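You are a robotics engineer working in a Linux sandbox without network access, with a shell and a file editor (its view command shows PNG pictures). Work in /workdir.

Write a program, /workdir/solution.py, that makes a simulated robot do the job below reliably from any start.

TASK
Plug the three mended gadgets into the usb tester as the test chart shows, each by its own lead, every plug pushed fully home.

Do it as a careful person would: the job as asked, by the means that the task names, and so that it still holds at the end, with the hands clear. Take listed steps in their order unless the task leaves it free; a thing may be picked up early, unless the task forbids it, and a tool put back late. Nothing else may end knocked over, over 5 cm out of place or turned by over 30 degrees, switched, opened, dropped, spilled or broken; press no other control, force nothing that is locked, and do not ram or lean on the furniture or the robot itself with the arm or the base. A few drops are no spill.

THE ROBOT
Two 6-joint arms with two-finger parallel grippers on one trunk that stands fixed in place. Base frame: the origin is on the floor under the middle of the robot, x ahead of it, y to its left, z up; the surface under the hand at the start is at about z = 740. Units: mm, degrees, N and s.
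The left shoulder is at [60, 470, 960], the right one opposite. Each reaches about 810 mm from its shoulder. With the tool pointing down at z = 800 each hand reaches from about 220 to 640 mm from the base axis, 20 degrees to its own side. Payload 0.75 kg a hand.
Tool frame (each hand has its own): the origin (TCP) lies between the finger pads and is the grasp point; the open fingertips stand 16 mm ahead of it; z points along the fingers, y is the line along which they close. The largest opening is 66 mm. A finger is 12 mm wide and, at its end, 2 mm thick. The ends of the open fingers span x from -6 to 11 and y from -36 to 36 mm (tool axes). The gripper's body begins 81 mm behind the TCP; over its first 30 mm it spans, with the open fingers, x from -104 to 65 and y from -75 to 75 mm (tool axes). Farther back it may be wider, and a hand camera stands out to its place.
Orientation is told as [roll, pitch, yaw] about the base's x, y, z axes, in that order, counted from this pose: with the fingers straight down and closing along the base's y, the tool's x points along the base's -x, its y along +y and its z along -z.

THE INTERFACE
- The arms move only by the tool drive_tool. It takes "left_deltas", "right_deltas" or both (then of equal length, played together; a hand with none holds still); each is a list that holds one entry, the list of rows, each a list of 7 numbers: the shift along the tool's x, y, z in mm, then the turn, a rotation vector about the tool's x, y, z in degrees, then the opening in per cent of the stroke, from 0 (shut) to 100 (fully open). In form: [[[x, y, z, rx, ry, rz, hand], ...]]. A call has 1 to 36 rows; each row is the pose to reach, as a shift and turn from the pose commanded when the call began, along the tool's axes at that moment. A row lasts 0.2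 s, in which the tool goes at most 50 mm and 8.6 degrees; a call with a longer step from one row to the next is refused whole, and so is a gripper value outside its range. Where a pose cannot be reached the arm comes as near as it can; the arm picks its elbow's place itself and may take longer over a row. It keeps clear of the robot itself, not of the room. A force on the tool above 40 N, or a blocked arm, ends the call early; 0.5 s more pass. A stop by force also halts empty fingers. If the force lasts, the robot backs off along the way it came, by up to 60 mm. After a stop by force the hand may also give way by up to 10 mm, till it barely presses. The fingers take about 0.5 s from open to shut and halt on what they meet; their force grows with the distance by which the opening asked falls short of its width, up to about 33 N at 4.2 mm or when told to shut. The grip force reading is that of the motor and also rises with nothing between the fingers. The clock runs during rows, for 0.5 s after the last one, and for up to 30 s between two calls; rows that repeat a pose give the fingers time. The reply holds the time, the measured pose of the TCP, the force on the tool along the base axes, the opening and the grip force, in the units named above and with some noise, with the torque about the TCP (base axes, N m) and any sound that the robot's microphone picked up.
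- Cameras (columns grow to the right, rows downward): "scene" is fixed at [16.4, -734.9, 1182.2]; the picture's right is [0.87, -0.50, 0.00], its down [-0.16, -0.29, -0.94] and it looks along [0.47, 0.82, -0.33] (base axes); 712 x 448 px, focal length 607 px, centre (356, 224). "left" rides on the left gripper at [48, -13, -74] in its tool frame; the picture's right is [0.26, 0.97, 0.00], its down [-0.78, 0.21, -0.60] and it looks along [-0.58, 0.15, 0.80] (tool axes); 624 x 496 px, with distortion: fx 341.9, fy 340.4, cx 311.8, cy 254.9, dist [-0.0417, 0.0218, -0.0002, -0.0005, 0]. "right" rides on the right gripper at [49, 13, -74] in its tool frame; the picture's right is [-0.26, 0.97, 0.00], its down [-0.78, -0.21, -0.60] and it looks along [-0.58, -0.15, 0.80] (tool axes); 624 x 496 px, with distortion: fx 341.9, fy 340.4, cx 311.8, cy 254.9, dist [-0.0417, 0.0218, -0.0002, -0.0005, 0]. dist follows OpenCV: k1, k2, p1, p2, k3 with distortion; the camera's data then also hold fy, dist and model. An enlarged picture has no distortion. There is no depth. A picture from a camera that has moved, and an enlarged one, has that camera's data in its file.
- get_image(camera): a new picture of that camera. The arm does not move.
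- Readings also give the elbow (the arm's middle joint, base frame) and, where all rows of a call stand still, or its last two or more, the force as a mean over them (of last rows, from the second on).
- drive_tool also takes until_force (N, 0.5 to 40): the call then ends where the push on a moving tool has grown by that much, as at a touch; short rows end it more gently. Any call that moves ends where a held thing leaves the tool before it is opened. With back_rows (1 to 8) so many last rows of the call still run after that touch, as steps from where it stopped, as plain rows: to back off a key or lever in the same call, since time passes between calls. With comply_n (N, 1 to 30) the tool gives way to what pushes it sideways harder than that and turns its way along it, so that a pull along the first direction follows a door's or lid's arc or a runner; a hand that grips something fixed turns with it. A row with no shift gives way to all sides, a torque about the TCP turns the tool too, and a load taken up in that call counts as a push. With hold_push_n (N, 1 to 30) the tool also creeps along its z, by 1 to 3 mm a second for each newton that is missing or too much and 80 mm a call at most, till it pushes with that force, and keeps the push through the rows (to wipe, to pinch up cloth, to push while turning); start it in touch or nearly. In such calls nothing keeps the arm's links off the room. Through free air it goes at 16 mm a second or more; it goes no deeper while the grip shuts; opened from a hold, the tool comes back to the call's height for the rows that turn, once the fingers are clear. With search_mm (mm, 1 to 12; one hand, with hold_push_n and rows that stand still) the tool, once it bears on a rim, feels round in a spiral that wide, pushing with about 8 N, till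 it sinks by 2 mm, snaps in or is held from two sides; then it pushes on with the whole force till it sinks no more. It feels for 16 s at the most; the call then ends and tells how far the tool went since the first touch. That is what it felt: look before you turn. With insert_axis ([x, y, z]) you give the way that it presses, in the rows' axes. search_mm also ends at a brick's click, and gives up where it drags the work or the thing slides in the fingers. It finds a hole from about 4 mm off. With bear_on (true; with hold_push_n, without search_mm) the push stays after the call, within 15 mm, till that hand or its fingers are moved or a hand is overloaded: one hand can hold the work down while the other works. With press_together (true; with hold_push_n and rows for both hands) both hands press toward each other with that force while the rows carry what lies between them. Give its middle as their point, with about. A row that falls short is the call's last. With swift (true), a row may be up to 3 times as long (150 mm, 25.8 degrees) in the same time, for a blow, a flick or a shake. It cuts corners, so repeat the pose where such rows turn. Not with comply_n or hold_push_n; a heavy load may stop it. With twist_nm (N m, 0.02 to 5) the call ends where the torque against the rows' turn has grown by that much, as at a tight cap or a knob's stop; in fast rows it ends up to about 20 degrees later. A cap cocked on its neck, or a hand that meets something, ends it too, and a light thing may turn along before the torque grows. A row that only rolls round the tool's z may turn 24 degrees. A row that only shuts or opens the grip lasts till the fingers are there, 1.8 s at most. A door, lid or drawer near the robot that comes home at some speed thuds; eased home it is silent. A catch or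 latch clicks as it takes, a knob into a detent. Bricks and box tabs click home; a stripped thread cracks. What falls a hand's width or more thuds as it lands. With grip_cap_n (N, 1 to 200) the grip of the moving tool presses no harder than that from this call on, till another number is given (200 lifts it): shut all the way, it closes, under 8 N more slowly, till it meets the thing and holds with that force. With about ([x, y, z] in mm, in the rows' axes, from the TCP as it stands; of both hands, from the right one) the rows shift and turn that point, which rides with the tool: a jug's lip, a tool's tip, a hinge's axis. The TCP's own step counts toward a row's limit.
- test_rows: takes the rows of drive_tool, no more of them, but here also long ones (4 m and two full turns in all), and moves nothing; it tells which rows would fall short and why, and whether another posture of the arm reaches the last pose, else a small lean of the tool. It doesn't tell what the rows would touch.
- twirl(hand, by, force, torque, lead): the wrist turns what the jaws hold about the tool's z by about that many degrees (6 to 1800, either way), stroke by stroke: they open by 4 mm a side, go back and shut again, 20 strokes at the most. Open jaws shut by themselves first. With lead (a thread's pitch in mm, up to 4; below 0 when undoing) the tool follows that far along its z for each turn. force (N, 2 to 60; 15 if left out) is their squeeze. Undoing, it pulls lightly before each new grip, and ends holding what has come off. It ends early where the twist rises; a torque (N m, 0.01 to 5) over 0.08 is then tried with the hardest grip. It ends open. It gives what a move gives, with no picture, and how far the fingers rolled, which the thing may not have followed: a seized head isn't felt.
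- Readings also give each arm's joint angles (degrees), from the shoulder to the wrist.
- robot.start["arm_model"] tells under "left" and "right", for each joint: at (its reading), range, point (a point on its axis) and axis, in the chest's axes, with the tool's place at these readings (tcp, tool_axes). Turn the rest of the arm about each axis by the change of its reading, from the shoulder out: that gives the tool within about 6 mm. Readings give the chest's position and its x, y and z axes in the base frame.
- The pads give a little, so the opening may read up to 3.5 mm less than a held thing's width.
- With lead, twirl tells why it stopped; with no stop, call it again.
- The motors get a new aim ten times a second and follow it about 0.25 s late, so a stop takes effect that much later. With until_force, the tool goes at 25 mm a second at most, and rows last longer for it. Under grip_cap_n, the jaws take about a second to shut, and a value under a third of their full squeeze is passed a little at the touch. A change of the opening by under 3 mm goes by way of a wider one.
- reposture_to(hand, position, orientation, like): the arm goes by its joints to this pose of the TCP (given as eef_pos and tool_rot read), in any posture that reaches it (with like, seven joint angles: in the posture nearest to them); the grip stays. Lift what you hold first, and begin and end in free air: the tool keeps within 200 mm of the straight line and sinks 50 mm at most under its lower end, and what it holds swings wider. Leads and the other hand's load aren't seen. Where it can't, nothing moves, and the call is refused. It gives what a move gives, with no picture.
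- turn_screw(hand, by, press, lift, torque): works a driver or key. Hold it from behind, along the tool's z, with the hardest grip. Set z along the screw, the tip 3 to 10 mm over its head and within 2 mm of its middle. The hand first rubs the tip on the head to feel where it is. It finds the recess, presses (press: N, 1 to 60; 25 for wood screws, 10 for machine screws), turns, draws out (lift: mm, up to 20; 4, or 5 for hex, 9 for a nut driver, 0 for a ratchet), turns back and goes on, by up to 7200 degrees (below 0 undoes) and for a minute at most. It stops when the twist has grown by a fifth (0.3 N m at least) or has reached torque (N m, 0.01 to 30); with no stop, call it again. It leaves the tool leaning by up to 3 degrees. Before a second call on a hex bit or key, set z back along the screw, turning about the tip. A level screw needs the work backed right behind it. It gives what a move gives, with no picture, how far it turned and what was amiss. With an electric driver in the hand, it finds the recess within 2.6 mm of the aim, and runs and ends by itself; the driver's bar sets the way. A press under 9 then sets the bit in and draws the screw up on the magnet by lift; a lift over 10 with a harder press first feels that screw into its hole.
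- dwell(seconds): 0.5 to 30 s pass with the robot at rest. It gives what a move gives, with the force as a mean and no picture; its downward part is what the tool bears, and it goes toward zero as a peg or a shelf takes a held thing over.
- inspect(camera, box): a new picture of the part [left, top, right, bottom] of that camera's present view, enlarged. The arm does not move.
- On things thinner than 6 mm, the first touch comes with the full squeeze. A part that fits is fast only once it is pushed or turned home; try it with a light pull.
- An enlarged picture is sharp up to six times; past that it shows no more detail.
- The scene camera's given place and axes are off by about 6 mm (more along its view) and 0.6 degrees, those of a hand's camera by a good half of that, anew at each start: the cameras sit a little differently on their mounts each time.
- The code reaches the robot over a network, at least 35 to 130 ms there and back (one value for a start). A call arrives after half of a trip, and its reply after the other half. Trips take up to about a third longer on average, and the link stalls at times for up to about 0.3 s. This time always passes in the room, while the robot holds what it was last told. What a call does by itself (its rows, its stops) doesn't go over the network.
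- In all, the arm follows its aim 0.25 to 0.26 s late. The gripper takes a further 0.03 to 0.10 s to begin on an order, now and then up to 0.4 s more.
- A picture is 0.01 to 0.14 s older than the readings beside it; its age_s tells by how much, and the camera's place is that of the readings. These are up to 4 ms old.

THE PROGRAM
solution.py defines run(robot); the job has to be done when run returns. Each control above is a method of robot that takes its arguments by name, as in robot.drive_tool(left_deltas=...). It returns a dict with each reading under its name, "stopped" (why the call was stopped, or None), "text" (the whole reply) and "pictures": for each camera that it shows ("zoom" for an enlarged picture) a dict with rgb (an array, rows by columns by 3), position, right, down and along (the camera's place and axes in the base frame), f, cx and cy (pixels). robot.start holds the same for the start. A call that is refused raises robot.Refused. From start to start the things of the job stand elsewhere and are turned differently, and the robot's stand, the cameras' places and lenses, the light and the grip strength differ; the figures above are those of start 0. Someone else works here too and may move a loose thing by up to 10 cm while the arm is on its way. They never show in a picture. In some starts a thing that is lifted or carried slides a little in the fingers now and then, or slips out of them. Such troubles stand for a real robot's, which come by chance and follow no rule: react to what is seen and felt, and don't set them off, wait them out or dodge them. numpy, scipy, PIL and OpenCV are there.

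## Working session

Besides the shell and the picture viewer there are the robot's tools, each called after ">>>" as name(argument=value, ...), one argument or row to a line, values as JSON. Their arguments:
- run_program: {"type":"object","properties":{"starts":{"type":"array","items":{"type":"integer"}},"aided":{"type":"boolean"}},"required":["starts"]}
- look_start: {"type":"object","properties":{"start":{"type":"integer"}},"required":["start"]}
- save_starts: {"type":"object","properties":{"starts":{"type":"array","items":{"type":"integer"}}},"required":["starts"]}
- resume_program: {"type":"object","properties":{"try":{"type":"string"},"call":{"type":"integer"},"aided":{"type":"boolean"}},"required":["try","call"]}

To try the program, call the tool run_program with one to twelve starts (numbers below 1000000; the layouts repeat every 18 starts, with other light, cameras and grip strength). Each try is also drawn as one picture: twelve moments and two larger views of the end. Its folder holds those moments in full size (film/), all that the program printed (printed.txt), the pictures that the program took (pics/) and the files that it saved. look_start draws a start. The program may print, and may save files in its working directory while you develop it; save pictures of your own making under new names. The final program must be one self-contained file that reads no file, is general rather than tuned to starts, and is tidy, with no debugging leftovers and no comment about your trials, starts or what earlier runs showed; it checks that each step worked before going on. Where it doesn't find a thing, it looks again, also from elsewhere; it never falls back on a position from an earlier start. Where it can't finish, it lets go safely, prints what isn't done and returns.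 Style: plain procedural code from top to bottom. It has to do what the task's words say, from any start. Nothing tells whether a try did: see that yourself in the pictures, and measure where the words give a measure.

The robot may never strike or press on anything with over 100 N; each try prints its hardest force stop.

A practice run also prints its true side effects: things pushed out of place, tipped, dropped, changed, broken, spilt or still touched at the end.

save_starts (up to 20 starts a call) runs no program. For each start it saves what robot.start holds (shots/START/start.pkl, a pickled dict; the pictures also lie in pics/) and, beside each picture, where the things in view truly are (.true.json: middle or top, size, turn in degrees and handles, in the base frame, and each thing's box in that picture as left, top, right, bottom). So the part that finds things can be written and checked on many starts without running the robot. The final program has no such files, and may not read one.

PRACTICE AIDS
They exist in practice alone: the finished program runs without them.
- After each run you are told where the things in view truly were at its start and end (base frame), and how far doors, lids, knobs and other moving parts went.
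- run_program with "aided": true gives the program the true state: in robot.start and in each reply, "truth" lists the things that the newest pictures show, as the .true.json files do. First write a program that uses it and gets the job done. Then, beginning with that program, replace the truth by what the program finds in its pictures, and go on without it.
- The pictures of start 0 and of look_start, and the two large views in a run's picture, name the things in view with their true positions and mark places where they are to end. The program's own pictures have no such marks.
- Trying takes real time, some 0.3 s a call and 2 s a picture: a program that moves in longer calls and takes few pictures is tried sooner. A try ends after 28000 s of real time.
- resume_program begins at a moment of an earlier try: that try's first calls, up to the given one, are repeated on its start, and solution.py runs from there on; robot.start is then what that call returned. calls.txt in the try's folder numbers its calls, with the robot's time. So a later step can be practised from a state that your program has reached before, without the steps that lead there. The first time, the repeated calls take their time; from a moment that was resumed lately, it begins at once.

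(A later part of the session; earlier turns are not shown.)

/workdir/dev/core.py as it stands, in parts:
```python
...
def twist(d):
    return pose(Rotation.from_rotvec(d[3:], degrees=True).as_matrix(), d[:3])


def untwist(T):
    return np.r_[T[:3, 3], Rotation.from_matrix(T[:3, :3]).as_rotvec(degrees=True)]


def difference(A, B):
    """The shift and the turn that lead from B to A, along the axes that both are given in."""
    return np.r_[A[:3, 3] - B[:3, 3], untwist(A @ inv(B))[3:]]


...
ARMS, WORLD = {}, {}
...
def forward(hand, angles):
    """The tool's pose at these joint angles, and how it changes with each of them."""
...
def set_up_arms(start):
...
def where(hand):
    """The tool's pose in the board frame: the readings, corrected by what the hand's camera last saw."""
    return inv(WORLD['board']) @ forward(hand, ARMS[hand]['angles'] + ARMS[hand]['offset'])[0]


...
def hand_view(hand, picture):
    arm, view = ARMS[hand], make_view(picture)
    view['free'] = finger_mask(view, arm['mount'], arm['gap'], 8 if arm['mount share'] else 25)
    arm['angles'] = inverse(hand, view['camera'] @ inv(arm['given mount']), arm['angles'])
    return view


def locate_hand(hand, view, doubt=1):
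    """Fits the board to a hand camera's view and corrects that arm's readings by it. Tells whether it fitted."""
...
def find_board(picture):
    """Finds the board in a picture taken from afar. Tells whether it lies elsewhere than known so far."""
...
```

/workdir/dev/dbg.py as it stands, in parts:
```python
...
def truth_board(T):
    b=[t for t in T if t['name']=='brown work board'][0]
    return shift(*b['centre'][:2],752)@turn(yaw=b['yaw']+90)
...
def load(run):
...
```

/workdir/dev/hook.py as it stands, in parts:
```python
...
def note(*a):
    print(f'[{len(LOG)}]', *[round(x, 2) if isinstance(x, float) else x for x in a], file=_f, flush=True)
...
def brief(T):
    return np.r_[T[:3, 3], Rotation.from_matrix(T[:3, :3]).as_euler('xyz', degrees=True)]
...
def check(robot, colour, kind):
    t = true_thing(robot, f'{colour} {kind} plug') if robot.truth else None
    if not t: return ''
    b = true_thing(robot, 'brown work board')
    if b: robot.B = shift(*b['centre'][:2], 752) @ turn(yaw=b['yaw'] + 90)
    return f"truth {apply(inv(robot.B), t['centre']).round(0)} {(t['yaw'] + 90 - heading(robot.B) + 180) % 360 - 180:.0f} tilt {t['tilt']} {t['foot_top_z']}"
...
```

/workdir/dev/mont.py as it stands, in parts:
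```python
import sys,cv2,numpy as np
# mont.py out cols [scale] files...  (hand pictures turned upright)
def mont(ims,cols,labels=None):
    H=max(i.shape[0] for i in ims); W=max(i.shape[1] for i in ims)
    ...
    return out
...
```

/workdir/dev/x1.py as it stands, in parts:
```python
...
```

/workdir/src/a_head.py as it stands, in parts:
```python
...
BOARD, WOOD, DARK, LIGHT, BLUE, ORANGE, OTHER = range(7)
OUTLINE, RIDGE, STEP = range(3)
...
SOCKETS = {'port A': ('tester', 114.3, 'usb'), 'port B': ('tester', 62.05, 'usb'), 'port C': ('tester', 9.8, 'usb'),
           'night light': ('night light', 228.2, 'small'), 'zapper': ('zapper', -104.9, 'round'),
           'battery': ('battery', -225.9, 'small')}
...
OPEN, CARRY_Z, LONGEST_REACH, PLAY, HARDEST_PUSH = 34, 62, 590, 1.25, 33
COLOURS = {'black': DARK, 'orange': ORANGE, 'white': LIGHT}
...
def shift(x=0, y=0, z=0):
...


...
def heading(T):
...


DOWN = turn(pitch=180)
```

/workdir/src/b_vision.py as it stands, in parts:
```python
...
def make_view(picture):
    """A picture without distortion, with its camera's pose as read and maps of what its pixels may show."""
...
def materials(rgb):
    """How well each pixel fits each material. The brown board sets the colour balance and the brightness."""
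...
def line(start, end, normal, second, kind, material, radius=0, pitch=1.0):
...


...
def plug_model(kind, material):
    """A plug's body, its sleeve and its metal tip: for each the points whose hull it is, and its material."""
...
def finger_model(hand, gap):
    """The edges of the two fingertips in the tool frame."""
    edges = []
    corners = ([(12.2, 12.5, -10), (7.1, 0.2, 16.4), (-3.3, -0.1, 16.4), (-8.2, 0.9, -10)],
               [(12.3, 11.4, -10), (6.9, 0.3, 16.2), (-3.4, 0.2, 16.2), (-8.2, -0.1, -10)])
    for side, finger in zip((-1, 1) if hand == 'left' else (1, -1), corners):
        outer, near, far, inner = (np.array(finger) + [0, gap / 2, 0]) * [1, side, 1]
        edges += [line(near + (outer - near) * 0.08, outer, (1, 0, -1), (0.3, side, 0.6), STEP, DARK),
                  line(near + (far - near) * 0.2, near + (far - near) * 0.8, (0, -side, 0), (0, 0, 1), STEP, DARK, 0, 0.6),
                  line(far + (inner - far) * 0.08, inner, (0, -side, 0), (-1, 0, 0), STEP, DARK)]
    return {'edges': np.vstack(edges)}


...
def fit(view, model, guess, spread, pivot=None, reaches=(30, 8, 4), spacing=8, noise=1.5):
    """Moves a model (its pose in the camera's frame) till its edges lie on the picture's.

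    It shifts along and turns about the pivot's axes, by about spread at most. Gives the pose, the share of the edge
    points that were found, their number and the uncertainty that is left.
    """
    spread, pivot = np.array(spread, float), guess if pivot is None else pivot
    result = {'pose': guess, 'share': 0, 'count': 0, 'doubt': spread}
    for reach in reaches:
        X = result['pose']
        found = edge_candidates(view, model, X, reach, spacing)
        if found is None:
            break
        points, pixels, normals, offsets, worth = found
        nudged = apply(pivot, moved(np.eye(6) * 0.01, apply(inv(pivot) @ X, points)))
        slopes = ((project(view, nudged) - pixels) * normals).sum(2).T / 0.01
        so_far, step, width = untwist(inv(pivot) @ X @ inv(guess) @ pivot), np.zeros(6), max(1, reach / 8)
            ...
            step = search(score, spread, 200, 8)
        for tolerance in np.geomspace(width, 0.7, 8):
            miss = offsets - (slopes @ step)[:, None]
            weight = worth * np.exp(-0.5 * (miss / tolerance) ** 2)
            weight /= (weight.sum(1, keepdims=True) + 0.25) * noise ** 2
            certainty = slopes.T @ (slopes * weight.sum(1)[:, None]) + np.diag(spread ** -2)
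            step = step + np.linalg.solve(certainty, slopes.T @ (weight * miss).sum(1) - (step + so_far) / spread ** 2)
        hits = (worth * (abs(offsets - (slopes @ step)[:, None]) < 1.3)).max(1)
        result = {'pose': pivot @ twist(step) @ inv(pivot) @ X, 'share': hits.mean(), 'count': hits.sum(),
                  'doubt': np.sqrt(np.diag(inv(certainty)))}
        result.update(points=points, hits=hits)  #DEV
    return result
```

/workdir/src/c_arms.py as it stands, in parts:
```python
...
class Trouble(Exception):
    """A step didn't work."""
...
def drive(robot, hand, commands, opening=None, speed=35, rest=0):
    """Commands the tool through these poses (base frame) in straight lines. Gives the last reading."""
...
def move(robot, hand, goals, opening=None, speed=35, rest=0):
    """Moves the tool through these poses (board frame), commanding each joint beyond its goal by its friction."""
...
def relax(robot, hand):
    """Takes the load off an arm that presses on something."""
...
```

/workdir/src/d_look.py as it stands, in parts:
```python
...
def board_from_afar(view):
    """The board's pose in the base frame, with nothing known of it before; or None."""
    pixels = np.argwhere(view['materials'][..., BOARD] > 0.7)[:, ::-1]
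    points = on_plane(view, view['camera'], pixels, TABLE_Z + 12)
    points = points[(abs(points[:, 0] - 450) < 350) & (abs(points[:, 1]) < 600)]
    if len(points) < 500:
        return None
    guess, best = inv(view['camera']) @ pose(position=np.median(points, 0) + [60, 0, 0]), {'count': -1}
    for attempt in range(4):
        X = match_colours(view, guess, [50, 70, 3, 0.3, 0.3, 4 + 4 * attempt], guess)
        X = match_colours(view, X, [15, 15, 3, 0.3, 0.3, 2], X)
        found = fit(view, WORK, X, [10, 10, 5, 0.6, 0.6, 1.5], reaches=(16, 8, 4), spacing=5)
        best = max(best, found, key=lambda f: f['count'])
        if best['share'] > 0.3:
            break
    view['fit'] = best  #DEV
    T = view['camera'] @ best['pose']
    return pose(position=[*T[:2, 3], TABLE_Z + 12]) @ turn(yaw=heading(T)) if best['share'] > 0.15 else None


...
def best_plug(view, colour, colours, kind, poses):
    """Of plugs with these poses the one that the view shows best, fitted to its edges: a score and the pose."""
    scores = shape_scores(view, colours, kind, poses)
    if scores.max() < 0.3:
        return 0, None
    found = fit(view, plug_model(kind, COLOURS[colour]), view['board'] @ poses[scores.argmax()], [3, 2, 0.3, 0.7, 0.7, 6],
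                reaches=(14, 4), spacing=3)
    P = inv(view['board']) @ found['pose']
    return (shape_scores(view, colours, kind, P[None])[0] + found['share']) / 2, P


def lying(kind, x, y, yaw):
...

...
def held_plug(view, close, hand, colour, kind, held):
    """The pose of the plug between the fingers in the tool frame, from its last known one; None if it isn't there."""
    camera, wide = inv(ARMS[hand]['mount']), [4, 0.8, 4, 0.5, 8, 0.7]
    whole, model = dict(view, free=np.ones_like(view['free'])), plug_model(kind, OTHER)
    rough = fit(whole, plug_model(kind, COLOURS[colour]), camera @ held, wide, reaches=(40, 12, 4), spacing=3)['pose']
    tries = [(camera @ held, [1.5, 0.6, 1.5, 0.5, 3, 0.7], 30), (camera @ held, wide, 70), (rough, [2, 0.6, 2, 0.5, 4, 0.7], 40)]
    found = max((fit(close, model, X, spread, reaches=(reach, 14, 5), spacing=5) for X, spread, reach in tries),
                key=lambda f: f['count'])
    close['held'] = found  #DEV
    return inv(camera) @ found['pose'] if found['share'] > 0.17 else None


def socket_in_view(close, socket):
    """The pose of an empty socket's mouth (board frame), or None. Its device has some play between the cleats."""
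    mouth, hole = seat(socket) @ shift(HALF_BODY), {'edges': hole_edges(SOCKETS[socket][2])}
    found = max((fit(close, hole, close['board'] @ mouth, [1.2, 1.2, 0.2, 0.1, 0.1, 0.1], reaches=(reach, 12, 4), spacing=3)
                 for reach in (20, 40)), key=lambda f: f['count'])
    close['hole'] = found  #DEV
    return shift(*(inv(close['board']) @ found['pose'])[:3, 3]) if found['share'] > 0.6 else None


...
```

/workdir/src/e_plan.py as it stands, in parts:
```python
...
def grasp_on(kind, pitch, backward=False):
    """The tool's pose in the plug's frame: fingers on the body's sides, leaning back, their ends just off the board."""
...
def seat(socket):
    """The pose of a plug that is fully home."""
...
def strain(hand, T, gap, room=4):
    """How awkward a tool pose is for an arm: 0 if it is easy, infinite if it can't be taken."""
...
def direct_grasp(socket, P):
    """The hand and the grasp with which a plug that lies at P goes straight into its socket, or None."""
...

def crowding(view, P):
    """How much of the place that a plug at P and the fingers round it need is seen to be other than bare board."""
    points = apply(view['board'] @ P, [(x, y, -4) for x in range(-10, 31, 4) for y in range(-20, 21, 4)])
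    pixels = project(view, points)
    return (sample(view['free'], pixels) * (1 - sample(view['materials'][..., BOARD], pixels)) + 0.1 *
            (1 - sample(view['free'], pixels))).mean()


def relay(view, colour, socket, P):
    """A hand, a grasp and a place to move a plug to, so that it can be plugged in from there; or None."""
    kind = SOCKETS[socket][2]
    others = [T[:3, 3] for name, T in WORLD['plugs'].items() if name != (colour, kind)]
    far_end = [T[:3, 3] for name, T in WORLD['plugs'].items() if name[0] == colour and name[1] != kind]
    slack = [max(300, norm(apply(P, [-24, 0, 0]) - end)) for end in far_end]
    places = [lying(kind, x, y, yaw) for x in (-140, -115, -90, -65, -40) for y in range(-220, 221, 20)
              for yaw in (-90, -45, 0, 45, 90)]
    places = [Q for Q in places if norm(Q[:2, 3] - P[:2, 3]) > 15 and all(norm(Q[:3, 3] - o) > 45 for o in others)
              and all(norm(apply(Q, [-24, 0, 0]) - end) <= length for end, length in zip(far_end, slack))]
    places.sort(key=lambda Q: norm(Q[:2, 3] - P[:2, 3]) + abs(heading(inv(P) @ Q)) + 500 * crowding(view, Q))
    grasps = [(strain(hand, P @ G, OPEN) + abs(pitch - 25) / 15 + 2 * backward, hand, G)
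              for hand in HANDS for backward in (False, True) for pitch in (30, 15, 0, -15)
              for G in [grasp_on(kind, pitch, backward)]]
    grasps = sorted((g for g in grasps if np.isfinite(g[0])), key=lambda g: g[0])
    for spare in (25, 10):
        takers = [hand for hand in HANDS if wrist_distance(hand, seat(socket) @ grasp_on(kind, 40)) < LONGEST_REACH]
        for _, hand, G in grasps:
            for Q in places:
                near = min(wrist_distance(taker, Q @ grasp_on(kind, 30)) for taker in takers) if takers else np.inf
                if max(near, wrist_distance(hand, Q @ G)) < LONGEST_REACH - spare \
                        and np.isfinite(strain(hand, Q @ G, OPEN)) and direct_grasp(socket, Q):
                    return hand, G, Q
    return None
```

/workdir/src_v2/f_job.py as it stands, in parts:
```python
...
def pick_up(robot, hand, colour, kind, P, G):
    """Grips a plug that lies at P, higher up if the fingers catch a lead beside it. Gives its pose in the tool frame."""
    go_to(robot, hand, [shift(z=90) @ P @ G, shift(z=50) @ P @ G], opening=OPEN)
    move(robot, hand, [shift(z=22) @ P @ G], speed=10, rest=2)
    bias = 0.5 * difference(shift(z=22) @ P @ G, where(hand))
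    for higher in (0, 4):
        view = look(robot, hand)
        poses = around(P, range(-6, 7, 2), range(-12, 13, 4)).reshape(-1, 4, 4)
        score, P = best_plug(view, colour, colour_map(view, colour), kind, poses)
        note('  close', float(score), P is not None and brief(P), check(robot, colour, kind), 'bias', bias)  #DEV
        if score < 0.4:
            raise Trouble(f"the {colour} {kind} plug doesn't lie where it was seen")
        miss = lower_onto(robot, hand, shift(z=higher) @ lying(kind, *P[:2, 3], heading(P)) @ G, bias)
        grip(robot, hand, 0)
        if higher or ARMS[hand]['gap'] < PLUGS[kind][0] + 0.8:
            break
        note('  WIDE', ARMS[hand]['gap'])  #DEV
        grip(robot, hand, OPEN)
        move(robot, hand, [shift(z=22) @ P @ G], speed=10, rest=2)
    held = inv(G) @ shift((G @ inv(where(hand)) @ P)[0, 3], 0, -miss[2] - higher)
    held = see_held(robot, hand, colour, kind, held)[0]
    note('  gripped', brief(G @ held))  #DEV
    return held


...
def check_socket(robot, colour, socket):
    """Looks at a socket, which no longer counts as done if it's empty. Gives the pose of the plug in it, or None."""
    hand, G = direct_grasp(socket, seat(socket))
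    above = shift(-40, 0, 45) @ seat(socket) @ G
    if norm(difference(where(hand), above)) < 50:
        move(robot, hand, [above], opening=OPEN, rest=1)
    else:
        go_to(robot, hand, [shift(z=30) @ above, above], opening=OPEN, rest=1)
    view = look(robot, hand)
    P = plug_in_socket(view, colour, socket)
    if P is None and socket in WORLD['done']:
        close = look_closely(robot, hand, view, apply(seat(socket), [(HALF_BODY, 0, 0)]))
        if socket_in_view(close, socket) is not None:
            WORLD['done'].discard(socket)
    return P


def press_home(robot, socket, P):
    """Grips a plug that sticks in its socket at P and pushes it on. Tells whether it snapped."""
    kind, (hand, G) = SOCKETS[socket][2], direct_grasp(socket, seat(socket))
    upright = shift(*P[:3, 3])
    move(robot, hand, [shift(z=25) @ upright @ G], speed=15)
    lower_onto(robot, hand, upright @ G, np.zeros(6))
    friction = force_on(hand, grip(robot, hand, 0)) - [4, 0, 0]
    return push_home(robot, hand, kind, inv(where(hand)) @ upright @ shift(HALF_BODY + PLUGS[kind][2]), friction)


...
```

```bash
cd /workdir && python3 - <<'EOF'
def sub(p,old,new):
    s=open(p).read(); assert old in s,(p,old); open(p,'w').write(s.replace(old,new,1))
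p='src/b_vision.py'
sub(p,'''        result = {'pose': pivot @ twist(step) @ inv(pivot) @ X, 'share': hits.mean(), 'count': hits.sum(),
                  'doubt': np.sqrt(np.diag(inv(certainty)))}
        result.update(points=points, hits=hits)  #DEV
''','''        result = {'pose': pivot @ twist(step) @ inv(pivot) @ X, 'share': hits.mean(), 'count': hits.sum()}
        result.update(points=points, hits=hits, doubt=np.sqrt(np.diag(inv(certainty))))  #DEV
''')
sub(p,'''    result = {'pose': guess, 'share': 0, 'count': 0, 'doubt': spread}
''','''    result = {'pose': guess, 'share': 0, 'count': 0}
''')
sub(p,'''    It shifts along and turns about the pivot's axes, by about spread at most. Gives the pose, the share of the edge
    points that were found, their number and the uncertainty that is left.
''','''    It shifts along and turns about the pivot's axes, by about spread at most. Gives the pose, the share of the edge
    points that were found and their count.
''')
EOF
cat > build.sh <<'EOF'
#!/bin/bash
# build.sh            -> clean solution.py (lines tagged #DEV removed)
# build.sh files...   -> dev solution.py with those files appended ; dev/core.py keeps the #DEV lines, with mute notes
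cd /workdir; (cat src/[a-z]_*.py; printf '\ndef note(*a): pass\ndef brief(T): return untwist(T)\ndef check(*a): pass\n') > dev/core.py
if [ $# = 0 ]; then cat src/[a-z]_*.py | grep -v '#DEV$' > solution.py; else cat src/[a-z]_*.py "$@" > solution.py; fi
python3 -m py_compile solution.py
EOF
./build.sh dev/hook.py
cat > dev/x7.py <<'EOF'
# replay the looks of old runs with the present locate_hand
from dbg import *
def old_where(s,hand):
    a=s['arms'][hand]; return inv(s['world']['board'])@forward(hand,a['angles']+a['offset'])[0]
for run in sys.argv[1:]:
    st,log=load(run); set_up_arms(st); WORLD.clear(); find_board(st['pictures']['scene']); R=[]; t0=time.time()
    for n in range(len(log)-1):
        name,kw,r,s=log[n]
        if name!='get_image' or kw['camera']=='scene' or 'board' not in s['world']: continue
        hand=kw['camera']; a=ARMS[hand]; b=log[n+1][3]['arms'][hand]; p=r['pictures'][hand]
        for k in ('angles','gap','mount','mount share'): a[k]=b[k]
        v=hand_view(hand,dict(p,rgb=np.array(Image.open(p['file']).convert('RGB')))); t=time.time(); ok=locate_hand(hand,v); f=v['fit']
        d=difference(where(hand),old_where(log[n+1][3],hand))
        R.append((f['share'],f['count'],f['jump'],norm(d[:3]),norm(d[3:]),time.time()-t))
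        if not ok or norm(d[:3])>1.5 or f['share']<.3: print('  ',run,n+1,hand,ok,np.round(R[-1],2),where(hand)[:3,3].round(),a['opening'])
    R=np.array(R); print(run,len(R),'min',R.min(0)[:2],'median',np.median(R,0),'max',R.max(0)[2:],flush=True)
EOF
(python3 dev/x7.py 012_start19 012_start20 012_start17 011_start9 > /tmp/a.txt 2>&1 &) ; python3 dev/x7.py 012_start16 012_start21 011_start13 011_start7 > /tmp/b.txt 2>&1; sleep 20; cat /tmp/a.txt /tmp/b.txt
```

```text
   012_start19 1 left True [  0.66 348.07  11.69   1.66   0.35   3.93] [-120.   87.  263.] 66
   012_start19 214 left True [  0.67 190.5    5.97  49.1    0.44   0.35] [-139.  -90.   51.] 66
   012_start19 221 left True [  0.71 188.61   0.26  49.57   0.15   0.38] [-134. -119.   34.] 66
   012_start19 228 left True [  0.74 193.98   0.42  49.56   0.12   0.26] [-135. -125.   39.] 66
   012_start19 235 left True [  0.78 195.31   0.55  49.56   0.12   0.37] [-133. -128.   39.] 66
   012_start19 242 left True [  0.75 185.69   0.38  49.58   0.14   0.69] [-132. -130.   39.] 66
   012_start19 244 left True [  0.66  57.13   3.9  101.2   13.69   0.18] [ 76. 180. 125.] 66
   012_start19 245 left True [  0.66  59.77   0.59 101.42  13.66   0.22] [ 76. 181. 123.] 66
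   012_start19 248 left True [ 0.4  83.06  0.85 64.61 14.92  7.46] [ 34.  15. 114.] 66
   012_start19 249 left True [ 0.39 82.93  0.41 64.23 15.    7.52] [ 33.  16. 113.] 66
   012_start19 263 left True [  0.77 189.33   3.66  49.6    0.11   0.38] [-132. -130.   38.] 66
   012_start19 270 left True [  0.76 187.93   0.1   49.59   0.13   0.36] [-131. -131.   40.] 66
   012_start19 277 left True [  0.77 185.13   0.22  49.56   0.12   0.38] [-133. -131.   38.] 66
   012_start19 284 left True [  0.76 184.69   0.29  49.58   0.12   0.39] [-132. -131.   37.] 66
   012_start19 291 left True [  0.78 196.27   0.17  49.6    0.13   0.34] [-133. -129.   36.] 66
   012_start19 293 left True [  0.67  54.71   2.45 101.95  14.02   0.14] [ 77. 179. 125.] 66
   012_start19 294 left True [  0.64  56.54   0.24 102.24  13.96   0.13] [ 76. 179. 124.] 66
   012_start19 297 left True [ 0.4  82.85  1.49 64.6  15.13  5.49] [ 34.  15. 115.] 66
   012_start19 298 left True [ 0.39 82.37  0.37 65.06 15.14  5.11] [ 34.  15. 114.] 66
   012_start19 312 left True [  0.76 185.91   3.45  49.59   0.12   0.3 ] [-133. -131.   38.] 66
   012_start19 319 left True [  0.76 189.37   0.34  49.61   0.14   0.27] [-133. -130.   37.] 66
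   012_start19 326 left True [  0.79 193.49   0.35  49.58   0.1    0.22] [-133. -130.   37.] 66
   012_start19 333 left True [  0.76 187.67   0.23  49.58   0.13   0.32] [-132. -130.   39.] 66
   012_start19 340 left True [  0.75 184.57   0.29  49.57   0.12   0.4 ] [-133. -131.   39.] 66
   012_start19 342 left True [  0.66  56.43   1.96 101.3   13.91   0.14] [ 76. 181. 125.] 66
   012_start19 343 left True [  0.67  59.46   0.86 102.34  14.05   0.16] [ 76. 181. 123.] 66
   012_start19 346 left True [ 0.39 79.88  0.44 64.78 15.09  4.98] [ 34.  15. 116.] 66
   012_start19 347 left True [ 0.38 79.72  0.43 64.87 15.13  6.98] [ 34.  16. 114.] 66
012_start19 110 min [ 0.3  54.71] median [  0.54 156.48   0.44   0.21   0.12   0.47] max [ 11.69 102.34  15.14   8.17]
   012_start20 254 right True [  0.29 101.08   0.62   0.09   0.05   8.16] [ 7.  1. 92.] 66
012_start20 67 min [  0.29 101.08] median [  0.55 152.34   0.69   0.14   0.09   0.39] max [19.07  1.04  0.39 12.71]
012_start17 87 min [ 0.31 99.67] median [  0.57 159.91   0.67   0.11   0.09   0.42] max [21.26  1.35  0.34 13.96]
   012_start16 231 left True [  0.45 113.08   1.7    2.91   1.04   0.3 ] [ 23. 251. 132.] 66
012_start16 85 min [  0.36 105.13] median [  0.59 153.16   0.55   0.09   0.07   0.48] max [14.66  2.91  1.04 13.04]
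012_start21 69 min [  0.34 109.9 ] median [  0.57 153.54   0.59   0.13   0.1    0.42] max [19.63  1.2   0.49 10.47]
011_start13 61 min [  0.37 110.23] median [  0.6  167.88   0.74   0.11   0.07   0.43] max [ 9.38  0.83  0.38 15.21]
   011_start7 2 right True [  0.48 161.6    8.72   1.53   0.19   2.03] [ -42. -242.  314.] 66
011_start7 68 min [  0.34 102.08] median [  0.56 152.46   0.52   0.08   0.09   0.48] max [10.01  1.53  0.24 13.39]
```

```bash
cd /workdir && grep -v "  look \|  down\|  push" runs/012_start16/log.txt | sed -n '14,62p' | cut -c1-200
```

```text
[23]   poke [ 2.51  0.37 -0.77  0.05 -0.15  0.15] [-7. -4.  3.]
[25]   poke [ 2.63 -0.34 -0.61 -0.02 -0.05  0.15] [-6. -3.  2.]
[27]   poke [ 2.37 -0.78 -0.12  0.4   0.13 -0.24] [-7. -3.  2.]
[33] DONE black zapper 67.4
[38]   mount left 0.8564025 [ 0.45  1.   -0.25]
[38]   saw black usb 0.84 [-35.86 206.75   5.49   0.01  -0.01  90.14] truth [-35. 206.   5.] 90 tilt 90 [752.0, 763.0]
[38]   saw orange usb 0.86 [-86.27 201.95   5.44  -0.06  -0.    90.07] truth [-85. 201.   5.] 90 tilt 90 [752.0, 763.0]
[38] DIRECT black port B right -30.0 529.86 481.13
[42]   close 0.84 [-35.8  207.39   5.21  -0.15   0.09  90.38] truth [-35. 206.   5.] 90 tilt 90 [752.0, 763.0] bias [-0.24  1.93  2.62  0.45 -0.16  0.15]
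[50]   held 15.0 0.34 slip [ 1.5  -0.55 -0.53 -0.28 -1.14  1.53]
[50]   gripped [ 2.08 -0.55  0.51 -0.28 -1.14  1.53]
[56]   held 15.0 0.3 slip [-1.43  0.12  0.73 -0.02  1.05 -0.34]
[56]   standoff port B mouth [-0.32 -0.33  0.02] 0.99 bias [ 0.74  2.22  2.83  0.65 -0.52  0.24] tip [-15.7    1.04  -0.05  -0.07   1.24  -0.37]
[57] FAULT 3 [ 17.99  60.4   46.64   0.4  -30.25  -1.47]
[59] TROUBLE fake slip
[63]   in socket port B 0.39 [-0.9   1.34 -0.08 -0.01  0.15 -3.75]
[66]   saw black usb 0.45 [ 25.23  63.67   5.49   0.     0.07 -25.13] truth [28. 65. 12.] -19 tilt 98 [755.0, 773.0]
[66]   saw orange small 0.6 [-84.72 201.85   5.    -0.02   0.01  89.7 ] truth [ -86. -220.    5.] -90 tilt 90 [752.0, 762.0]
[68]   saw orange usb 0.86 [-86.34 201.99   5.44  -0.05   0.02  90.23] truth [-85. 201.   5.] 90 tilt 90 [752.0, 763.0]
[70]   saw black usb 0.66 [ 31.94  60.85   5.51   0.05  -0.37 -22.55] truth [28. 65. 12.] -19 tilt 98 [755.0, 773.0]
[70] TROUBLE no hand gets the black usb plug to its socket
[73]   in socket port B 0.42 [-0.96  1.77 -0.04 -0.09  0.06 -5.63]
[75]   saw black usb 0.77 [ 29.44  65.01   5.56   0.02   0.01 -19.77] truth [28. 65. 12.] -19 tilt 98 [755.0, 773.0]
[75]   saw black usb 0.46 [  41.59 -135.68    5.45   -0.04    0.12   -2.36] truth [28. 65. 12.] -19 tilt 98 [755.0, 773.0]
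[75] DIRECT black port B right -30.0 508.87 481.13
[78]   close 0.57 [ 32.33  61.96   5.7    0.11  -0.27 -22.08] truth [28. 65. 12.] -19 tilt 98 [755.0, 773.0] bias [-0.17  1.79  1.9   0.52 -0.08 -0.05]
[86]   held 15.3 0.28 slip [ -3.11  -1.22   4.46  -0.04 -11.44  -1.35]
[86]   gripped [ -2.82  -1.22   5.69  -0.04 -11.44  -1.35]
[90] FAULT 3 [  8.33  63.07  42.4    0.34 -18.85   1.31]
[92] TROUBLE fake slip
[96]   in socket port B 0.26 [  0.64   2.49  -1.44   0.2   -5.94 -10.38]
[98]   saw black usb 0.86 [ 11.87  65.2    5.5    0.06  -0.09 -20.39] truth [12. 65.  6.] -21 tilt 89 [752.0, 763.0]
[98]   saw black usb 0.55 [  46.09 -135.69    5.49    0.      0.16   -3.26] truth [12. 65.  6.] -21 tilt 89 [752.0, 763.0]
[98] DIRECT black port B right -30.0 500.19 481.13
[101]   close 0.75 [ 12.18  65.07   5.3   -0.22  -0.04 -20.44] truth [12. 65.  6.] -21 tilt 89 [752.0, 763.0] bias [-0.55  2.1   1.66  0.4  -0.05  0.07]
[106]   held 15.0 0.29 slip [ 0.74 -0.64 -0.96 -0.21 -1.23  0.86]
[106]   gripped [ 0.1  -0.64 -0.41 -0.21 -1.23  0.86]
[112]   held 14.9 0.3 slip [-0.52  0.07  0.35 -0.18  0.26 -0.23]
[112]   standoff port B mouth [-0.56 -0.28  0.01] 0.99 bias [ 1.23  2.61  3.15  0.76 -0.59  0.21] tip [-15.71   0.95   0.54  -0.26   0.18  -0.42]
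[114]   poke [ 1.15  0.81  0.05 -0.09 -0.15  0.2 ] [-7. -6.  2.]
[116]   poke [ 1.47  0.41  0.13  0.11 -0.16  0.25] [-7. -7.  2.]
[118]   poke [ 1.34 -0.3   0.44  0.02  0.14 -0.21] [-6. -6.  2.]
[126] DONE black port B 266.1
[130]   saw orange small 0.79 [ -86.39 -222.48    4.97    0.04   -0.    -91.27] truth [ -86. -221.    5.] -91 tilt 90 [752.0, 762.0]
[130] DIRECT orange battery right -20.0 323.85 346.55
[133]   close 0.7 [ -86.39 -222.64    4.95   -0.1    -0.4   -90.88] truth [ -86. -221.    5.] -91 tilt 90 [752.0, 762.0] bias [ 0.71  0.52 -0.01  0.04 -0.15  0.06]
[138]   held 11.9 0.3 slip [-0.53 -0.23  0.58  0.12 -0.39  0.2 ]
[138]   gripped [-0.11 -0.23 -0.06  0.12 -0.39  0.2 ]
[143]   held 11.9 0.31 slip [ 0.5  -0.13 -0.52  0.11 -0.26 -0.23]
```

```bash
cd /workdir && grep -n "TROUBLE\|FAULT\|DONE" runs/012_start17/log.txt | cut -c1-150; awk '/DONE orange battery/,/DONE orange port/' runs/012_start17/log.txt | grep -v "  look " | tail -50 | cut -c1-170
```

```text
21:[18] FAULT 20 [ -34.7  -179.42   27.17   -0.35  -30.1   -90.77]
22:[20] TROUBLE fake slip
35:[35] FAULT 20 [ -46.27 -178.52   36.69   -0.08  -29.87  -93.67]
36:[37] TROUBLE fake slip
61:[64] DONE black zapper 125.7
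86:[95] DONE black port B 190.5
96:[108] FAULT 20 [ -56.15 -215.98   84.73    0.31  -28.04  -33.36]
97:[110] TROUBLE fake slip
118:[134] DONE orange battery 261.0
138:[159] FAULT 1.3 [ 25.24   9.71  45.51   0.76 -34.07  -0.15]
139:[162] TROUBLE fake slip
150:[177] TROUBLE the plug doesn't go fully home
189:[224] DONE orange port C 508.9
218:[257] DONE white night light 576.0
260:[308] DONE white port A 714.6
[139]   saw orange usb 0.81 [-90.04 125.12   5.47  -0.06   0.06  84.15] truth [-89. 127.   5.] 84 tilt 90 [752.0, 763.0]
[139]   saw white small 0.63 [-136.43  216.66    4.99    0.04   -0.02   90.5 ] truth [-134.  215.    5.] 90 tilt 90 [752.0, 762.0]
[139] DIRECT orange port C right -35.0 530.7 547.27
[143]   close 0.8 [-89.93 126.84   5.6    0.11   0.03  84.07] truth [-89. 127.   5.] 84 tilt 90 [752.0, 763.0] bias [ 0.71  0.75  2.23  0.36 -0.13  0.07]
[144]   down [ 0.48 -1.49 -0.97 -0.01  0.04 -0.08]
[147]   held 15.1 0.32 slip [ 0.94 -0.16  0.58 -0.29 -0.73 -0.12]
[147]   gripped [ 2.02 -0.16  1.55 -0.29 -0.73 -0.12]
[153]   held 15.1 0.33 slip [ 0.07 -0.1  -0.32 -0.21 -0.09 -0.01]
[153]   standoff port C mouth [ 0.26 -0.25 -0.12] 0.99 bias [ 1.09  1.75  2.1   0.47 -0.28  0.19] tip [-12.5    0.95   1.22  -0.28  -0.13   0.29]
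[155]   poke [-0.31  2.58  0.51 -0.02  0.27  0.06] [-8. -8.  1.]
[157]   poke [ 0.48 -0.66  0.06  0.13  0.02  0.22] [-7. -8.  2.]
[158]   push [56.55  9.61 33.05] 1.7 None 13
[159] FAULT 1.3 [ 25.24   9.71  45.51   0.76 -34.07  -0.15]
[162] TROUBLE fake slip
[166]   in socket port C 0.83 [-9.08 -2.95 -2.43  0.43 -6.39  7.11]
[168]   down [-1.28 -2.95 -1.66 -0.75  0.39 -0.02]
[169]   down [ 1.11  1.05 -1.55  0.04 -0.07  0.08]
[170]   down [-0.04 -0.25  0.82  0.31 -0.05 -0.03]
[172]   push [54.91  7.06 30.96] -2.1 None 10
[173]   push [56.06  8.62 30.75] -0.2 None 12
[174]   push [56.88  9.07 30.07] 0.5 None 12
[175]   push [57.23  9.44 28.95] 4.1 None 17
[176]   push [58.12  9.11 26.48] 6.0 None 20
[177] TROUBLE the plug doesn't go fully home
[182]   in socket port C 0.0 False
[185]   saw white small 0.88 [-136.84  217.1     4.99   -0.01    0.02   90.38] truth [-134.  215.    5.] 90 tilt 90 [752.0, 762.0]
[187]   saw white small 0.91 [-136.83  216.99    4.99    0.03    0.02   90.26] truth [-134.  215.    5.] 90 tilt 90 [752.0, 762.0]
[194]   saw orange usb 0.85 [-34.94   7.47   5.49  -0.12  -0.06   6.31] truth [-35.   8.   5.] 6 tilt 90 [752.0, 763.0]
[194]   saw white usb 0.82 [-137.04 -176.69    5.54   -0.02   -0.38  -90.48] truth [-136. -177.    5.] -91 tilt 90 [752.0, 763.0]
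[194] DIRECT orange port C right -35.0 493.59 547.27
[197]   close 0.84 [-34.78   7.85   5.41  -0.02  -0.12   6.62] truth [-35.   8.   5.] 6 tilt 90 [752.0, 763.0] bias [-0.11  1.93  1.07  0.46 -0.24  0.08]
[198]   down [ 2.61 -0.27  2.05  0.41 -0.27  0.05]
[199]   down [ 0.35 -0.05 -1.36  0.08 -0.13 -0.17]
[200]   down [-1.16  0.84 -1.32 -0.36  0.22  0.28]
[201]   down [-1.21 -0.89  0.32 -0.07 -0.25  0.02]
[204]   held 14.8 0.29 slip [-0.57  0.03 -0.37  0.09  0.3  -0.17]
[204]   gripped [ 0.54  0.03 -0.69  0.09  0.3  -0.17]
[210]   held 14.8 0.3 slip [ 1.1  -0.29 -0.63  0.15 -0.95  0.05]
[210]   standoff port C mouth [ 0.17 -0.37 -0.09] 0.99 bias [ 0.69  2.43  1.87  0.16 -0.35  0.14] tip [-11.69   0.29   0.43   0.38  -1.39  -0.03]
[212]   poke [ 0.4   1.44  0.5  -0.42 -0.1  -0.38] [-10. -10.   4.]
[214]   poke [ 0.39 -0.23 -1.35  0.06  0.28  0.32] [-8. -8.  2.]
[216]   poke [ 0.7  -0.39  0.03 -0.08  0.12  0.14] [-8. -8.  2.]
[217]   push [56.41  9.86 33.33] 1.3 None 13
[218]   push [57.   10.18 33.19] 4.6 None 17
[219]   push [57.61 10.12 33.17] 7.1 None 21
[220]   push [58.84  9.79 32.91] 8.3 None 22
[221]   push [59.22  9.7  33.04] 9.5 None 24
[222]   push [61.06  9.88 32.6 ] 10.1 None 25
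[223]   push [63.55  9.69 32.63] 11.8 snap 28
[224] DONE orange port C 508.9
```

```bash
cd /workdir && cat > dev/x8.py <<'EOF'
from dbg import *
for i in map(int,sys.argv[1:]):
    st=pickle.load(open(f'shots/{i}/start.pkl','rb')); set_up_arms(st); WORLD.clear()
    B=truth_board(json.load(open(f'shots/{i}/pics/000_scene.true.json'))['things']); o=[]
    for cam in ('scene','left','right'):
        v=make_view(st['pictures'][cam]); t=time.time(); T=board_from_afar(v); f=v.get('fit',{'share':0,'count':0})
        o.append(f"{cam} {None if T is None else difference(T,B)[[0,1,5]].round(1)} {f['share']:.2f} {f['count']:.0f} {time.time()-t:.0f}s".ljust(42))
    print(i,*o,flush=True)
EOF
export OMP_NUM_THREADS=1 OPENBLAS_NUM_THREADS=1; (python3 dev/x8.py 0 1 2 3 4 5 6 7 8 > /tmp/a.txt 2>&1 &); python3 dev/x8.py 9 10 11 12 13 14 15 16 17 > /tmp/b.txt 2>&1; sleep 15; cat /tmp/a.txt /tmp/b.txt
```

```text
0 scene [-1.6  7.4  0.2] 0.41 332 3s         left [-18.2  -1.6   0.6] 0.46 434 5s       right [ 3.9 -1.2  0.7] 0.49 557 3s        
1 scene [1.8 1.3 0.8] 0.40 335 2s            left [ 9.4 32.  -0.4] 0.42 460 3s          right None 0.04 42 13s                    
2 scene [ 5.4 -8.2  0.3] 0.25 217 6s         left [15.4  1.5  2.1] 0.46 464 3s          right [  3.4 -17.6   2.2] 0.49 374 3s     
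3 scene [ 9.6 -0.1  0.4] 0.39 327 1s         left [28.   8.3  2.3] 0.55 587 3s          right [-5.3 21.   1.3] 0.45 437 3s        
4 scene [  5.8 -12.7  -0.4] 0.42 334 3s      left [ -2.  -15.7  -0.3] 0.50 391 4s       right None 0.03 34 16s                    
5 scene [ -5.4 -10.3  -0.4] 0.48 401 1s      left [-20.7  -9.4  -4.6] 0.51 468 3s       right None 0.04 41 8s                     
6 scene [13.5  1.1  0.7] 0.43 381 1s         left [-10.7   9.6  -1.9] 0.53 510 6s       right None 0.03 35 10s                    
   011_start9 1 left True [  0.6  269.49   9.17   1.87   0.36   1.77] [-112.  166.  295.] 66
   011_start9 2 right True [  0.49 112.87   9.73   4.11   0.62   0.99] [ -10. -287.  286.] 66
011_start9 55 min [  0.34 103.56] median [  0.55 143.54   0.65   0.11   0.1    0.39] max [11.08  4.11  0.62 16.32]
9 scene [-3.2  5.9  0.2] 0.39 305 2s         left [-11.3  -1.4  -0.8] 0.53 476 5s       right None 0.03 26 16s                    
10 scene [-2.8 -8.  -0.8] 0.35 280 1s         left [24.5  7.6  1. ] 0.50 518 2s          right [-3.5  5.6 -1.9] 0.45 483 3s        
11 scene [-6.1  0.4  0.8] 0.43 336 2s         left [14.6  3.9 -1.6] 0.35 389 3s          right [10.4 -1.6  0.8] 0.48 498 3s        
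12 scene [1.7 5.2 0.1] 0.35 279 1s            left [18.9 19.2 -0.7] 0.46 485 3s          right [11.6 -0.2 -2.2] 0.45 453 2s        
13 scene [ 2.7 -6.6  0.3] 0.42 332 2s         left [ -5.7 -25.8   0.1] 0.57 479 4s       right [ 11.4 -30.6  -0.2] 0.52 458 6s     
14 scene [11.4 -6.  -0.3] 0.46 380 2s         left [-15.8  -1.6   1.3] 0.45 477 3s       right [15.7 -9.8 -0.1] 0.41 405 3s        
15 scene [-3.7  2.5  0.1] 0.33 277 1s         left [14.3  0.5  3.2] 0.50 563 3s          right [ 92.9 -97.7  -1. ] 0.18 193 9s     
16 scene [-1.1 -1.6  0.4] 0.43 335 1s         left [ 7.9 12.9  0.3] 0.53 580 3s          right [0.2 9.5 2.5] 0.44 382 3s           
17 scene [14.3  9.8 -0.2] 0.48 403 1s         left [-20.5 -18.2   0.6] 0.52 415 4s       right [-40.8  19.8   3.5] 0.37 317 2s     
```

```bash
cd /workdir && python3 - <<'EOF'
def sub(p,old,new):
    s=open(p).read(); assert old in s,(p,old); open(p,'w').write(s.replace(old,new,1))
p='src/d_look.py'
sub(p,"if best['share'] > 0.15 else None","if best['share'] > 0.2 else None")
p='src/e_plan.py'
sub(p,'''    grasps = [(strain(hand, P @ G, OPEN) + abs(pitch - 25) / 15 + 2 * backward, hand, G)
              for hand in HANDS for backward in (False, True) for pitch in (30, 15, 0, -15)
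              for G in [grasp_on(kind, pitch, backward)]]
''','''    grasps = [(strain(hand, P @ G, OPEN) + abs(pitch - 25) / 15 + 2 * backward + abs(along), hand, G)
              for hand in HANDS for backward in (False, True) for pitch in (30, 15, 0, -15) for along in (0, -8, 8)
              for G in [shift(along) @ grasp_on(kind, pitch, backward)]]
''')
sub(p,'''def crowding(view, P):''','''def socket_grasp(socket):
    """The hand and the grasp for a plug that sticks in its socket."""
    grasp = direct_grasp(socket, seat(socket))
    if grasp is None:
        raise Trouble(f'no hand reaches {socket}')
    return grasp


def crowding(view, P):''')
p='src/f_job.py'
sub(p,"    hand, G = direct_grasp(socket, seat(socket))\n","    hand, G = socket_grasp(socket)\n")
sub(p,"SOCKETS[socket][2], direct_grasp(socket, seat(socket))\n","SOCKETS[socket][2], socket_grasp(socket)\n")
EOF
./build.sh dev/hook.py; awk 'length>120 && !/#DEV$/ {print FILENAME": "FNR": "length}' src/*.py
cat > dev/x9.py <<'EOF'
# which lying poses can be handled? (drops near the sockets and all over the board)
from dbg import *
rng=np.random.default_rng(int(sys.argv[1])); bad=0; N=0
v={'board':shift(z=100),'free':np.zeros((9,9),np.float32),'materials':np.zeros((9,9,7),np.float32),'centre':np.zeros(2),'f':1}
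for i in range(int(sys.argv[1]),18,2):
    st=pickle.load(open(f'shots/{i}/start.pkl','rb')); set_up_arms(st); WORLD['plugs']={}
    WORLD['board']=truth_board(json.load(open(f'shots/{i}/pics/000_scene.true.json'))['things']); o=[]; t=time.time()
    for a in ARMS.values(): a.update(errors=np.zeros(12))
    for s in SOCKETS:
      for near in (1,0):
        kind=SOCKETS[s][2]
        P=lying(kind,rng.uniform(20,34),SOCKETS[s][1]+rng.uniform(-10,10),rng.uniform(-35,35)) if near else lying(kind,rng.uniform(-160,20),rng.uniform(-260,260),rng.uniform(-180,180))
        t=time.time(); r='d' if direct_grasp(s,P) else 'r' if relay(v,'white',s,P) else None; N+=1
        if r is None or time.time()-t>5: print(i,s,r,P[:2,3].round(),round(heading(P)),round(time.time()-t,1),flush=True); bad+=r is None
print(bad,'of',N)
EOF
export OMP_NUM_THREADS=1 OPENBLAS_NUM_THREADS=1; timeout 500 python3 dev/x9.py 0 > /tmp/c.txt 2>&1 & timeout 500 python3 dev/x9.py 1 > /tmp/d.txt 2>&1; wait; cat /tmp/c.txt /tmp/d.txt
```

```text
src/b_vision.py: 149: 123
src/d_look.py: 175: 122
src/d_look.py: 219: 129
src/d_look.py: 229: 124
src/f_job.py: 116: 121
8 zapper None [ 19. -96.] -114 0.2
8 battery None [ 13. 221.] 89 0.2
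14 zapper None [15.  2.] 91 0.2
3 of 108
15 port C r [ 13. 132.] -58 5.5
0 of 108
```

```bash
cd /workdir && python3 - <<'EOF'
def sub(p,old,new):
    s=open(p).read(); assert old in s,(p,old); open(p,'w').write(s.replace(old,new,1))
sub('src/b_vision.py','''        edges += [line(near + (outer - near) * 0.08, outer, (1, 0, -1), (0.3, side, 0.6), STEP, DARK),
                  line(near + (far - near) * 0.2, near + (far - near) * 0.8, (0, -side, 0), (0, 0, 1), STEP, DARK, 0, 0.6),
''','''        edges += [line(near + (outer - near) * 0.08, outer, (1, 0, -1), (0.3, side, 0.6), STEP, DARK),
                  line(0.8 * near + 0.2 * far, 0.2 * near + 0.8 * far, (0, -side, 0), (0, 0, 1), STEP, DARK, pitch=0.6),
''')
p='src/d_look.py'
sub(p,'''    found = fit(view, plug_model(kind, COLOURS[colour]), view['board'] @ poses[scores.argmax()], [3, 2, 0.3, 0.7, 0.7, 6],
                reaches=(14, 4), spacing=3)
''','''    found = fit(view, plug_model(kind, COLOURS[colour]), view['board'] @ poses[scores.argmax()],
                [3, 2, 0.3, 0.7, 0.7, 6], reaches=(14, 4), spacing=3)
''')
sub(p,'''    tries = [(camera @ held, [1.5, 0.6, 1.5, 0.5, 3, 0.7], 30), (camera @ held, wide, 70), (rough, [2, 0.6, 2, 0.5, 4, 0.7], 40)]
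''','''    tries = [(camera @ held, [1.5, 0.6, 1.5, 0.5, 3, 0.7], 30), (camera @ held, wide, 70),
             (rough, [2, 0.6, 2, 0.5, 4, 0.7], 40)]
''')
sub(p,'''    found = max((fit(close, hole, close['board'] @ mouth, [1.2, 1.2, 0.2, 0.1, 0.1, 0.1], reaches=(reach, 12, 4), spacing=3)
                 for reach in (20, 40)), key=lambda f: f['count'])
''','''    found = max((fit(close, hole, close['board'] @ mouth, [1.2, 1.2, 0.2, 0.1, 0.1, 0.1], reaches=(reach, 12, 4),
                     spacing=3) for reach in (20, 40)), key=lambda f: f['count'])
''')
sub('src/f_job.py','''"""Grips a plug that lies at P, higher up if the fingers catch a lead beside it. Gives its pose in the tool frame."""''',
'''"""Grips a plug that lies at P, higher up if the fingers catch a lead too. Gives its pose in the tool frame."""''')
EOF
cat > dev/faults2.py <<'EOF'

# ---- development: pulls a seated plug part of the way or all the way out again
_free_hands = free_hands
PULL = {'done': False}
def free_hands(robot, lay_down=True):
    seed = int(abs(robot.start['left_eef_pos'][0] * 10 + robot.start['right_eef_pos'][1] * 1000))
    count, far = (2, 4, 6)[seed % 3], (seed // 3) % 2
    for hand in HANDS:
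        if not lay_down and not PULL['done'] and len(WORLD['done']) == count and ARMS[hand]['opening'] == 0:
            PULL['done'] = True
            for k in range(20):
                r = drive(robot, hand, [shift(*-1.5 * WORLD['board'][:3, 0]) @ ARMS[hand]['command']], speed=1.3, rest=2)
                if 'pop' in str(r.get('heard')): break
            relax(robot, hand)
            if far: move(robot, hand, [shift(-25) @ where(hand)], speed=5)
            note('PULLED', count, far, k, brief(where(hand) @ DOWN))
    return _free_hands(robot, lay_down)
EOF
./build.sh dev/hook.py dev/faults2.py; awk 'length>120 && !/#DEV$/ {print FILENAME": "FNR": "length}' src/*.py
```

```text
(no output)
```

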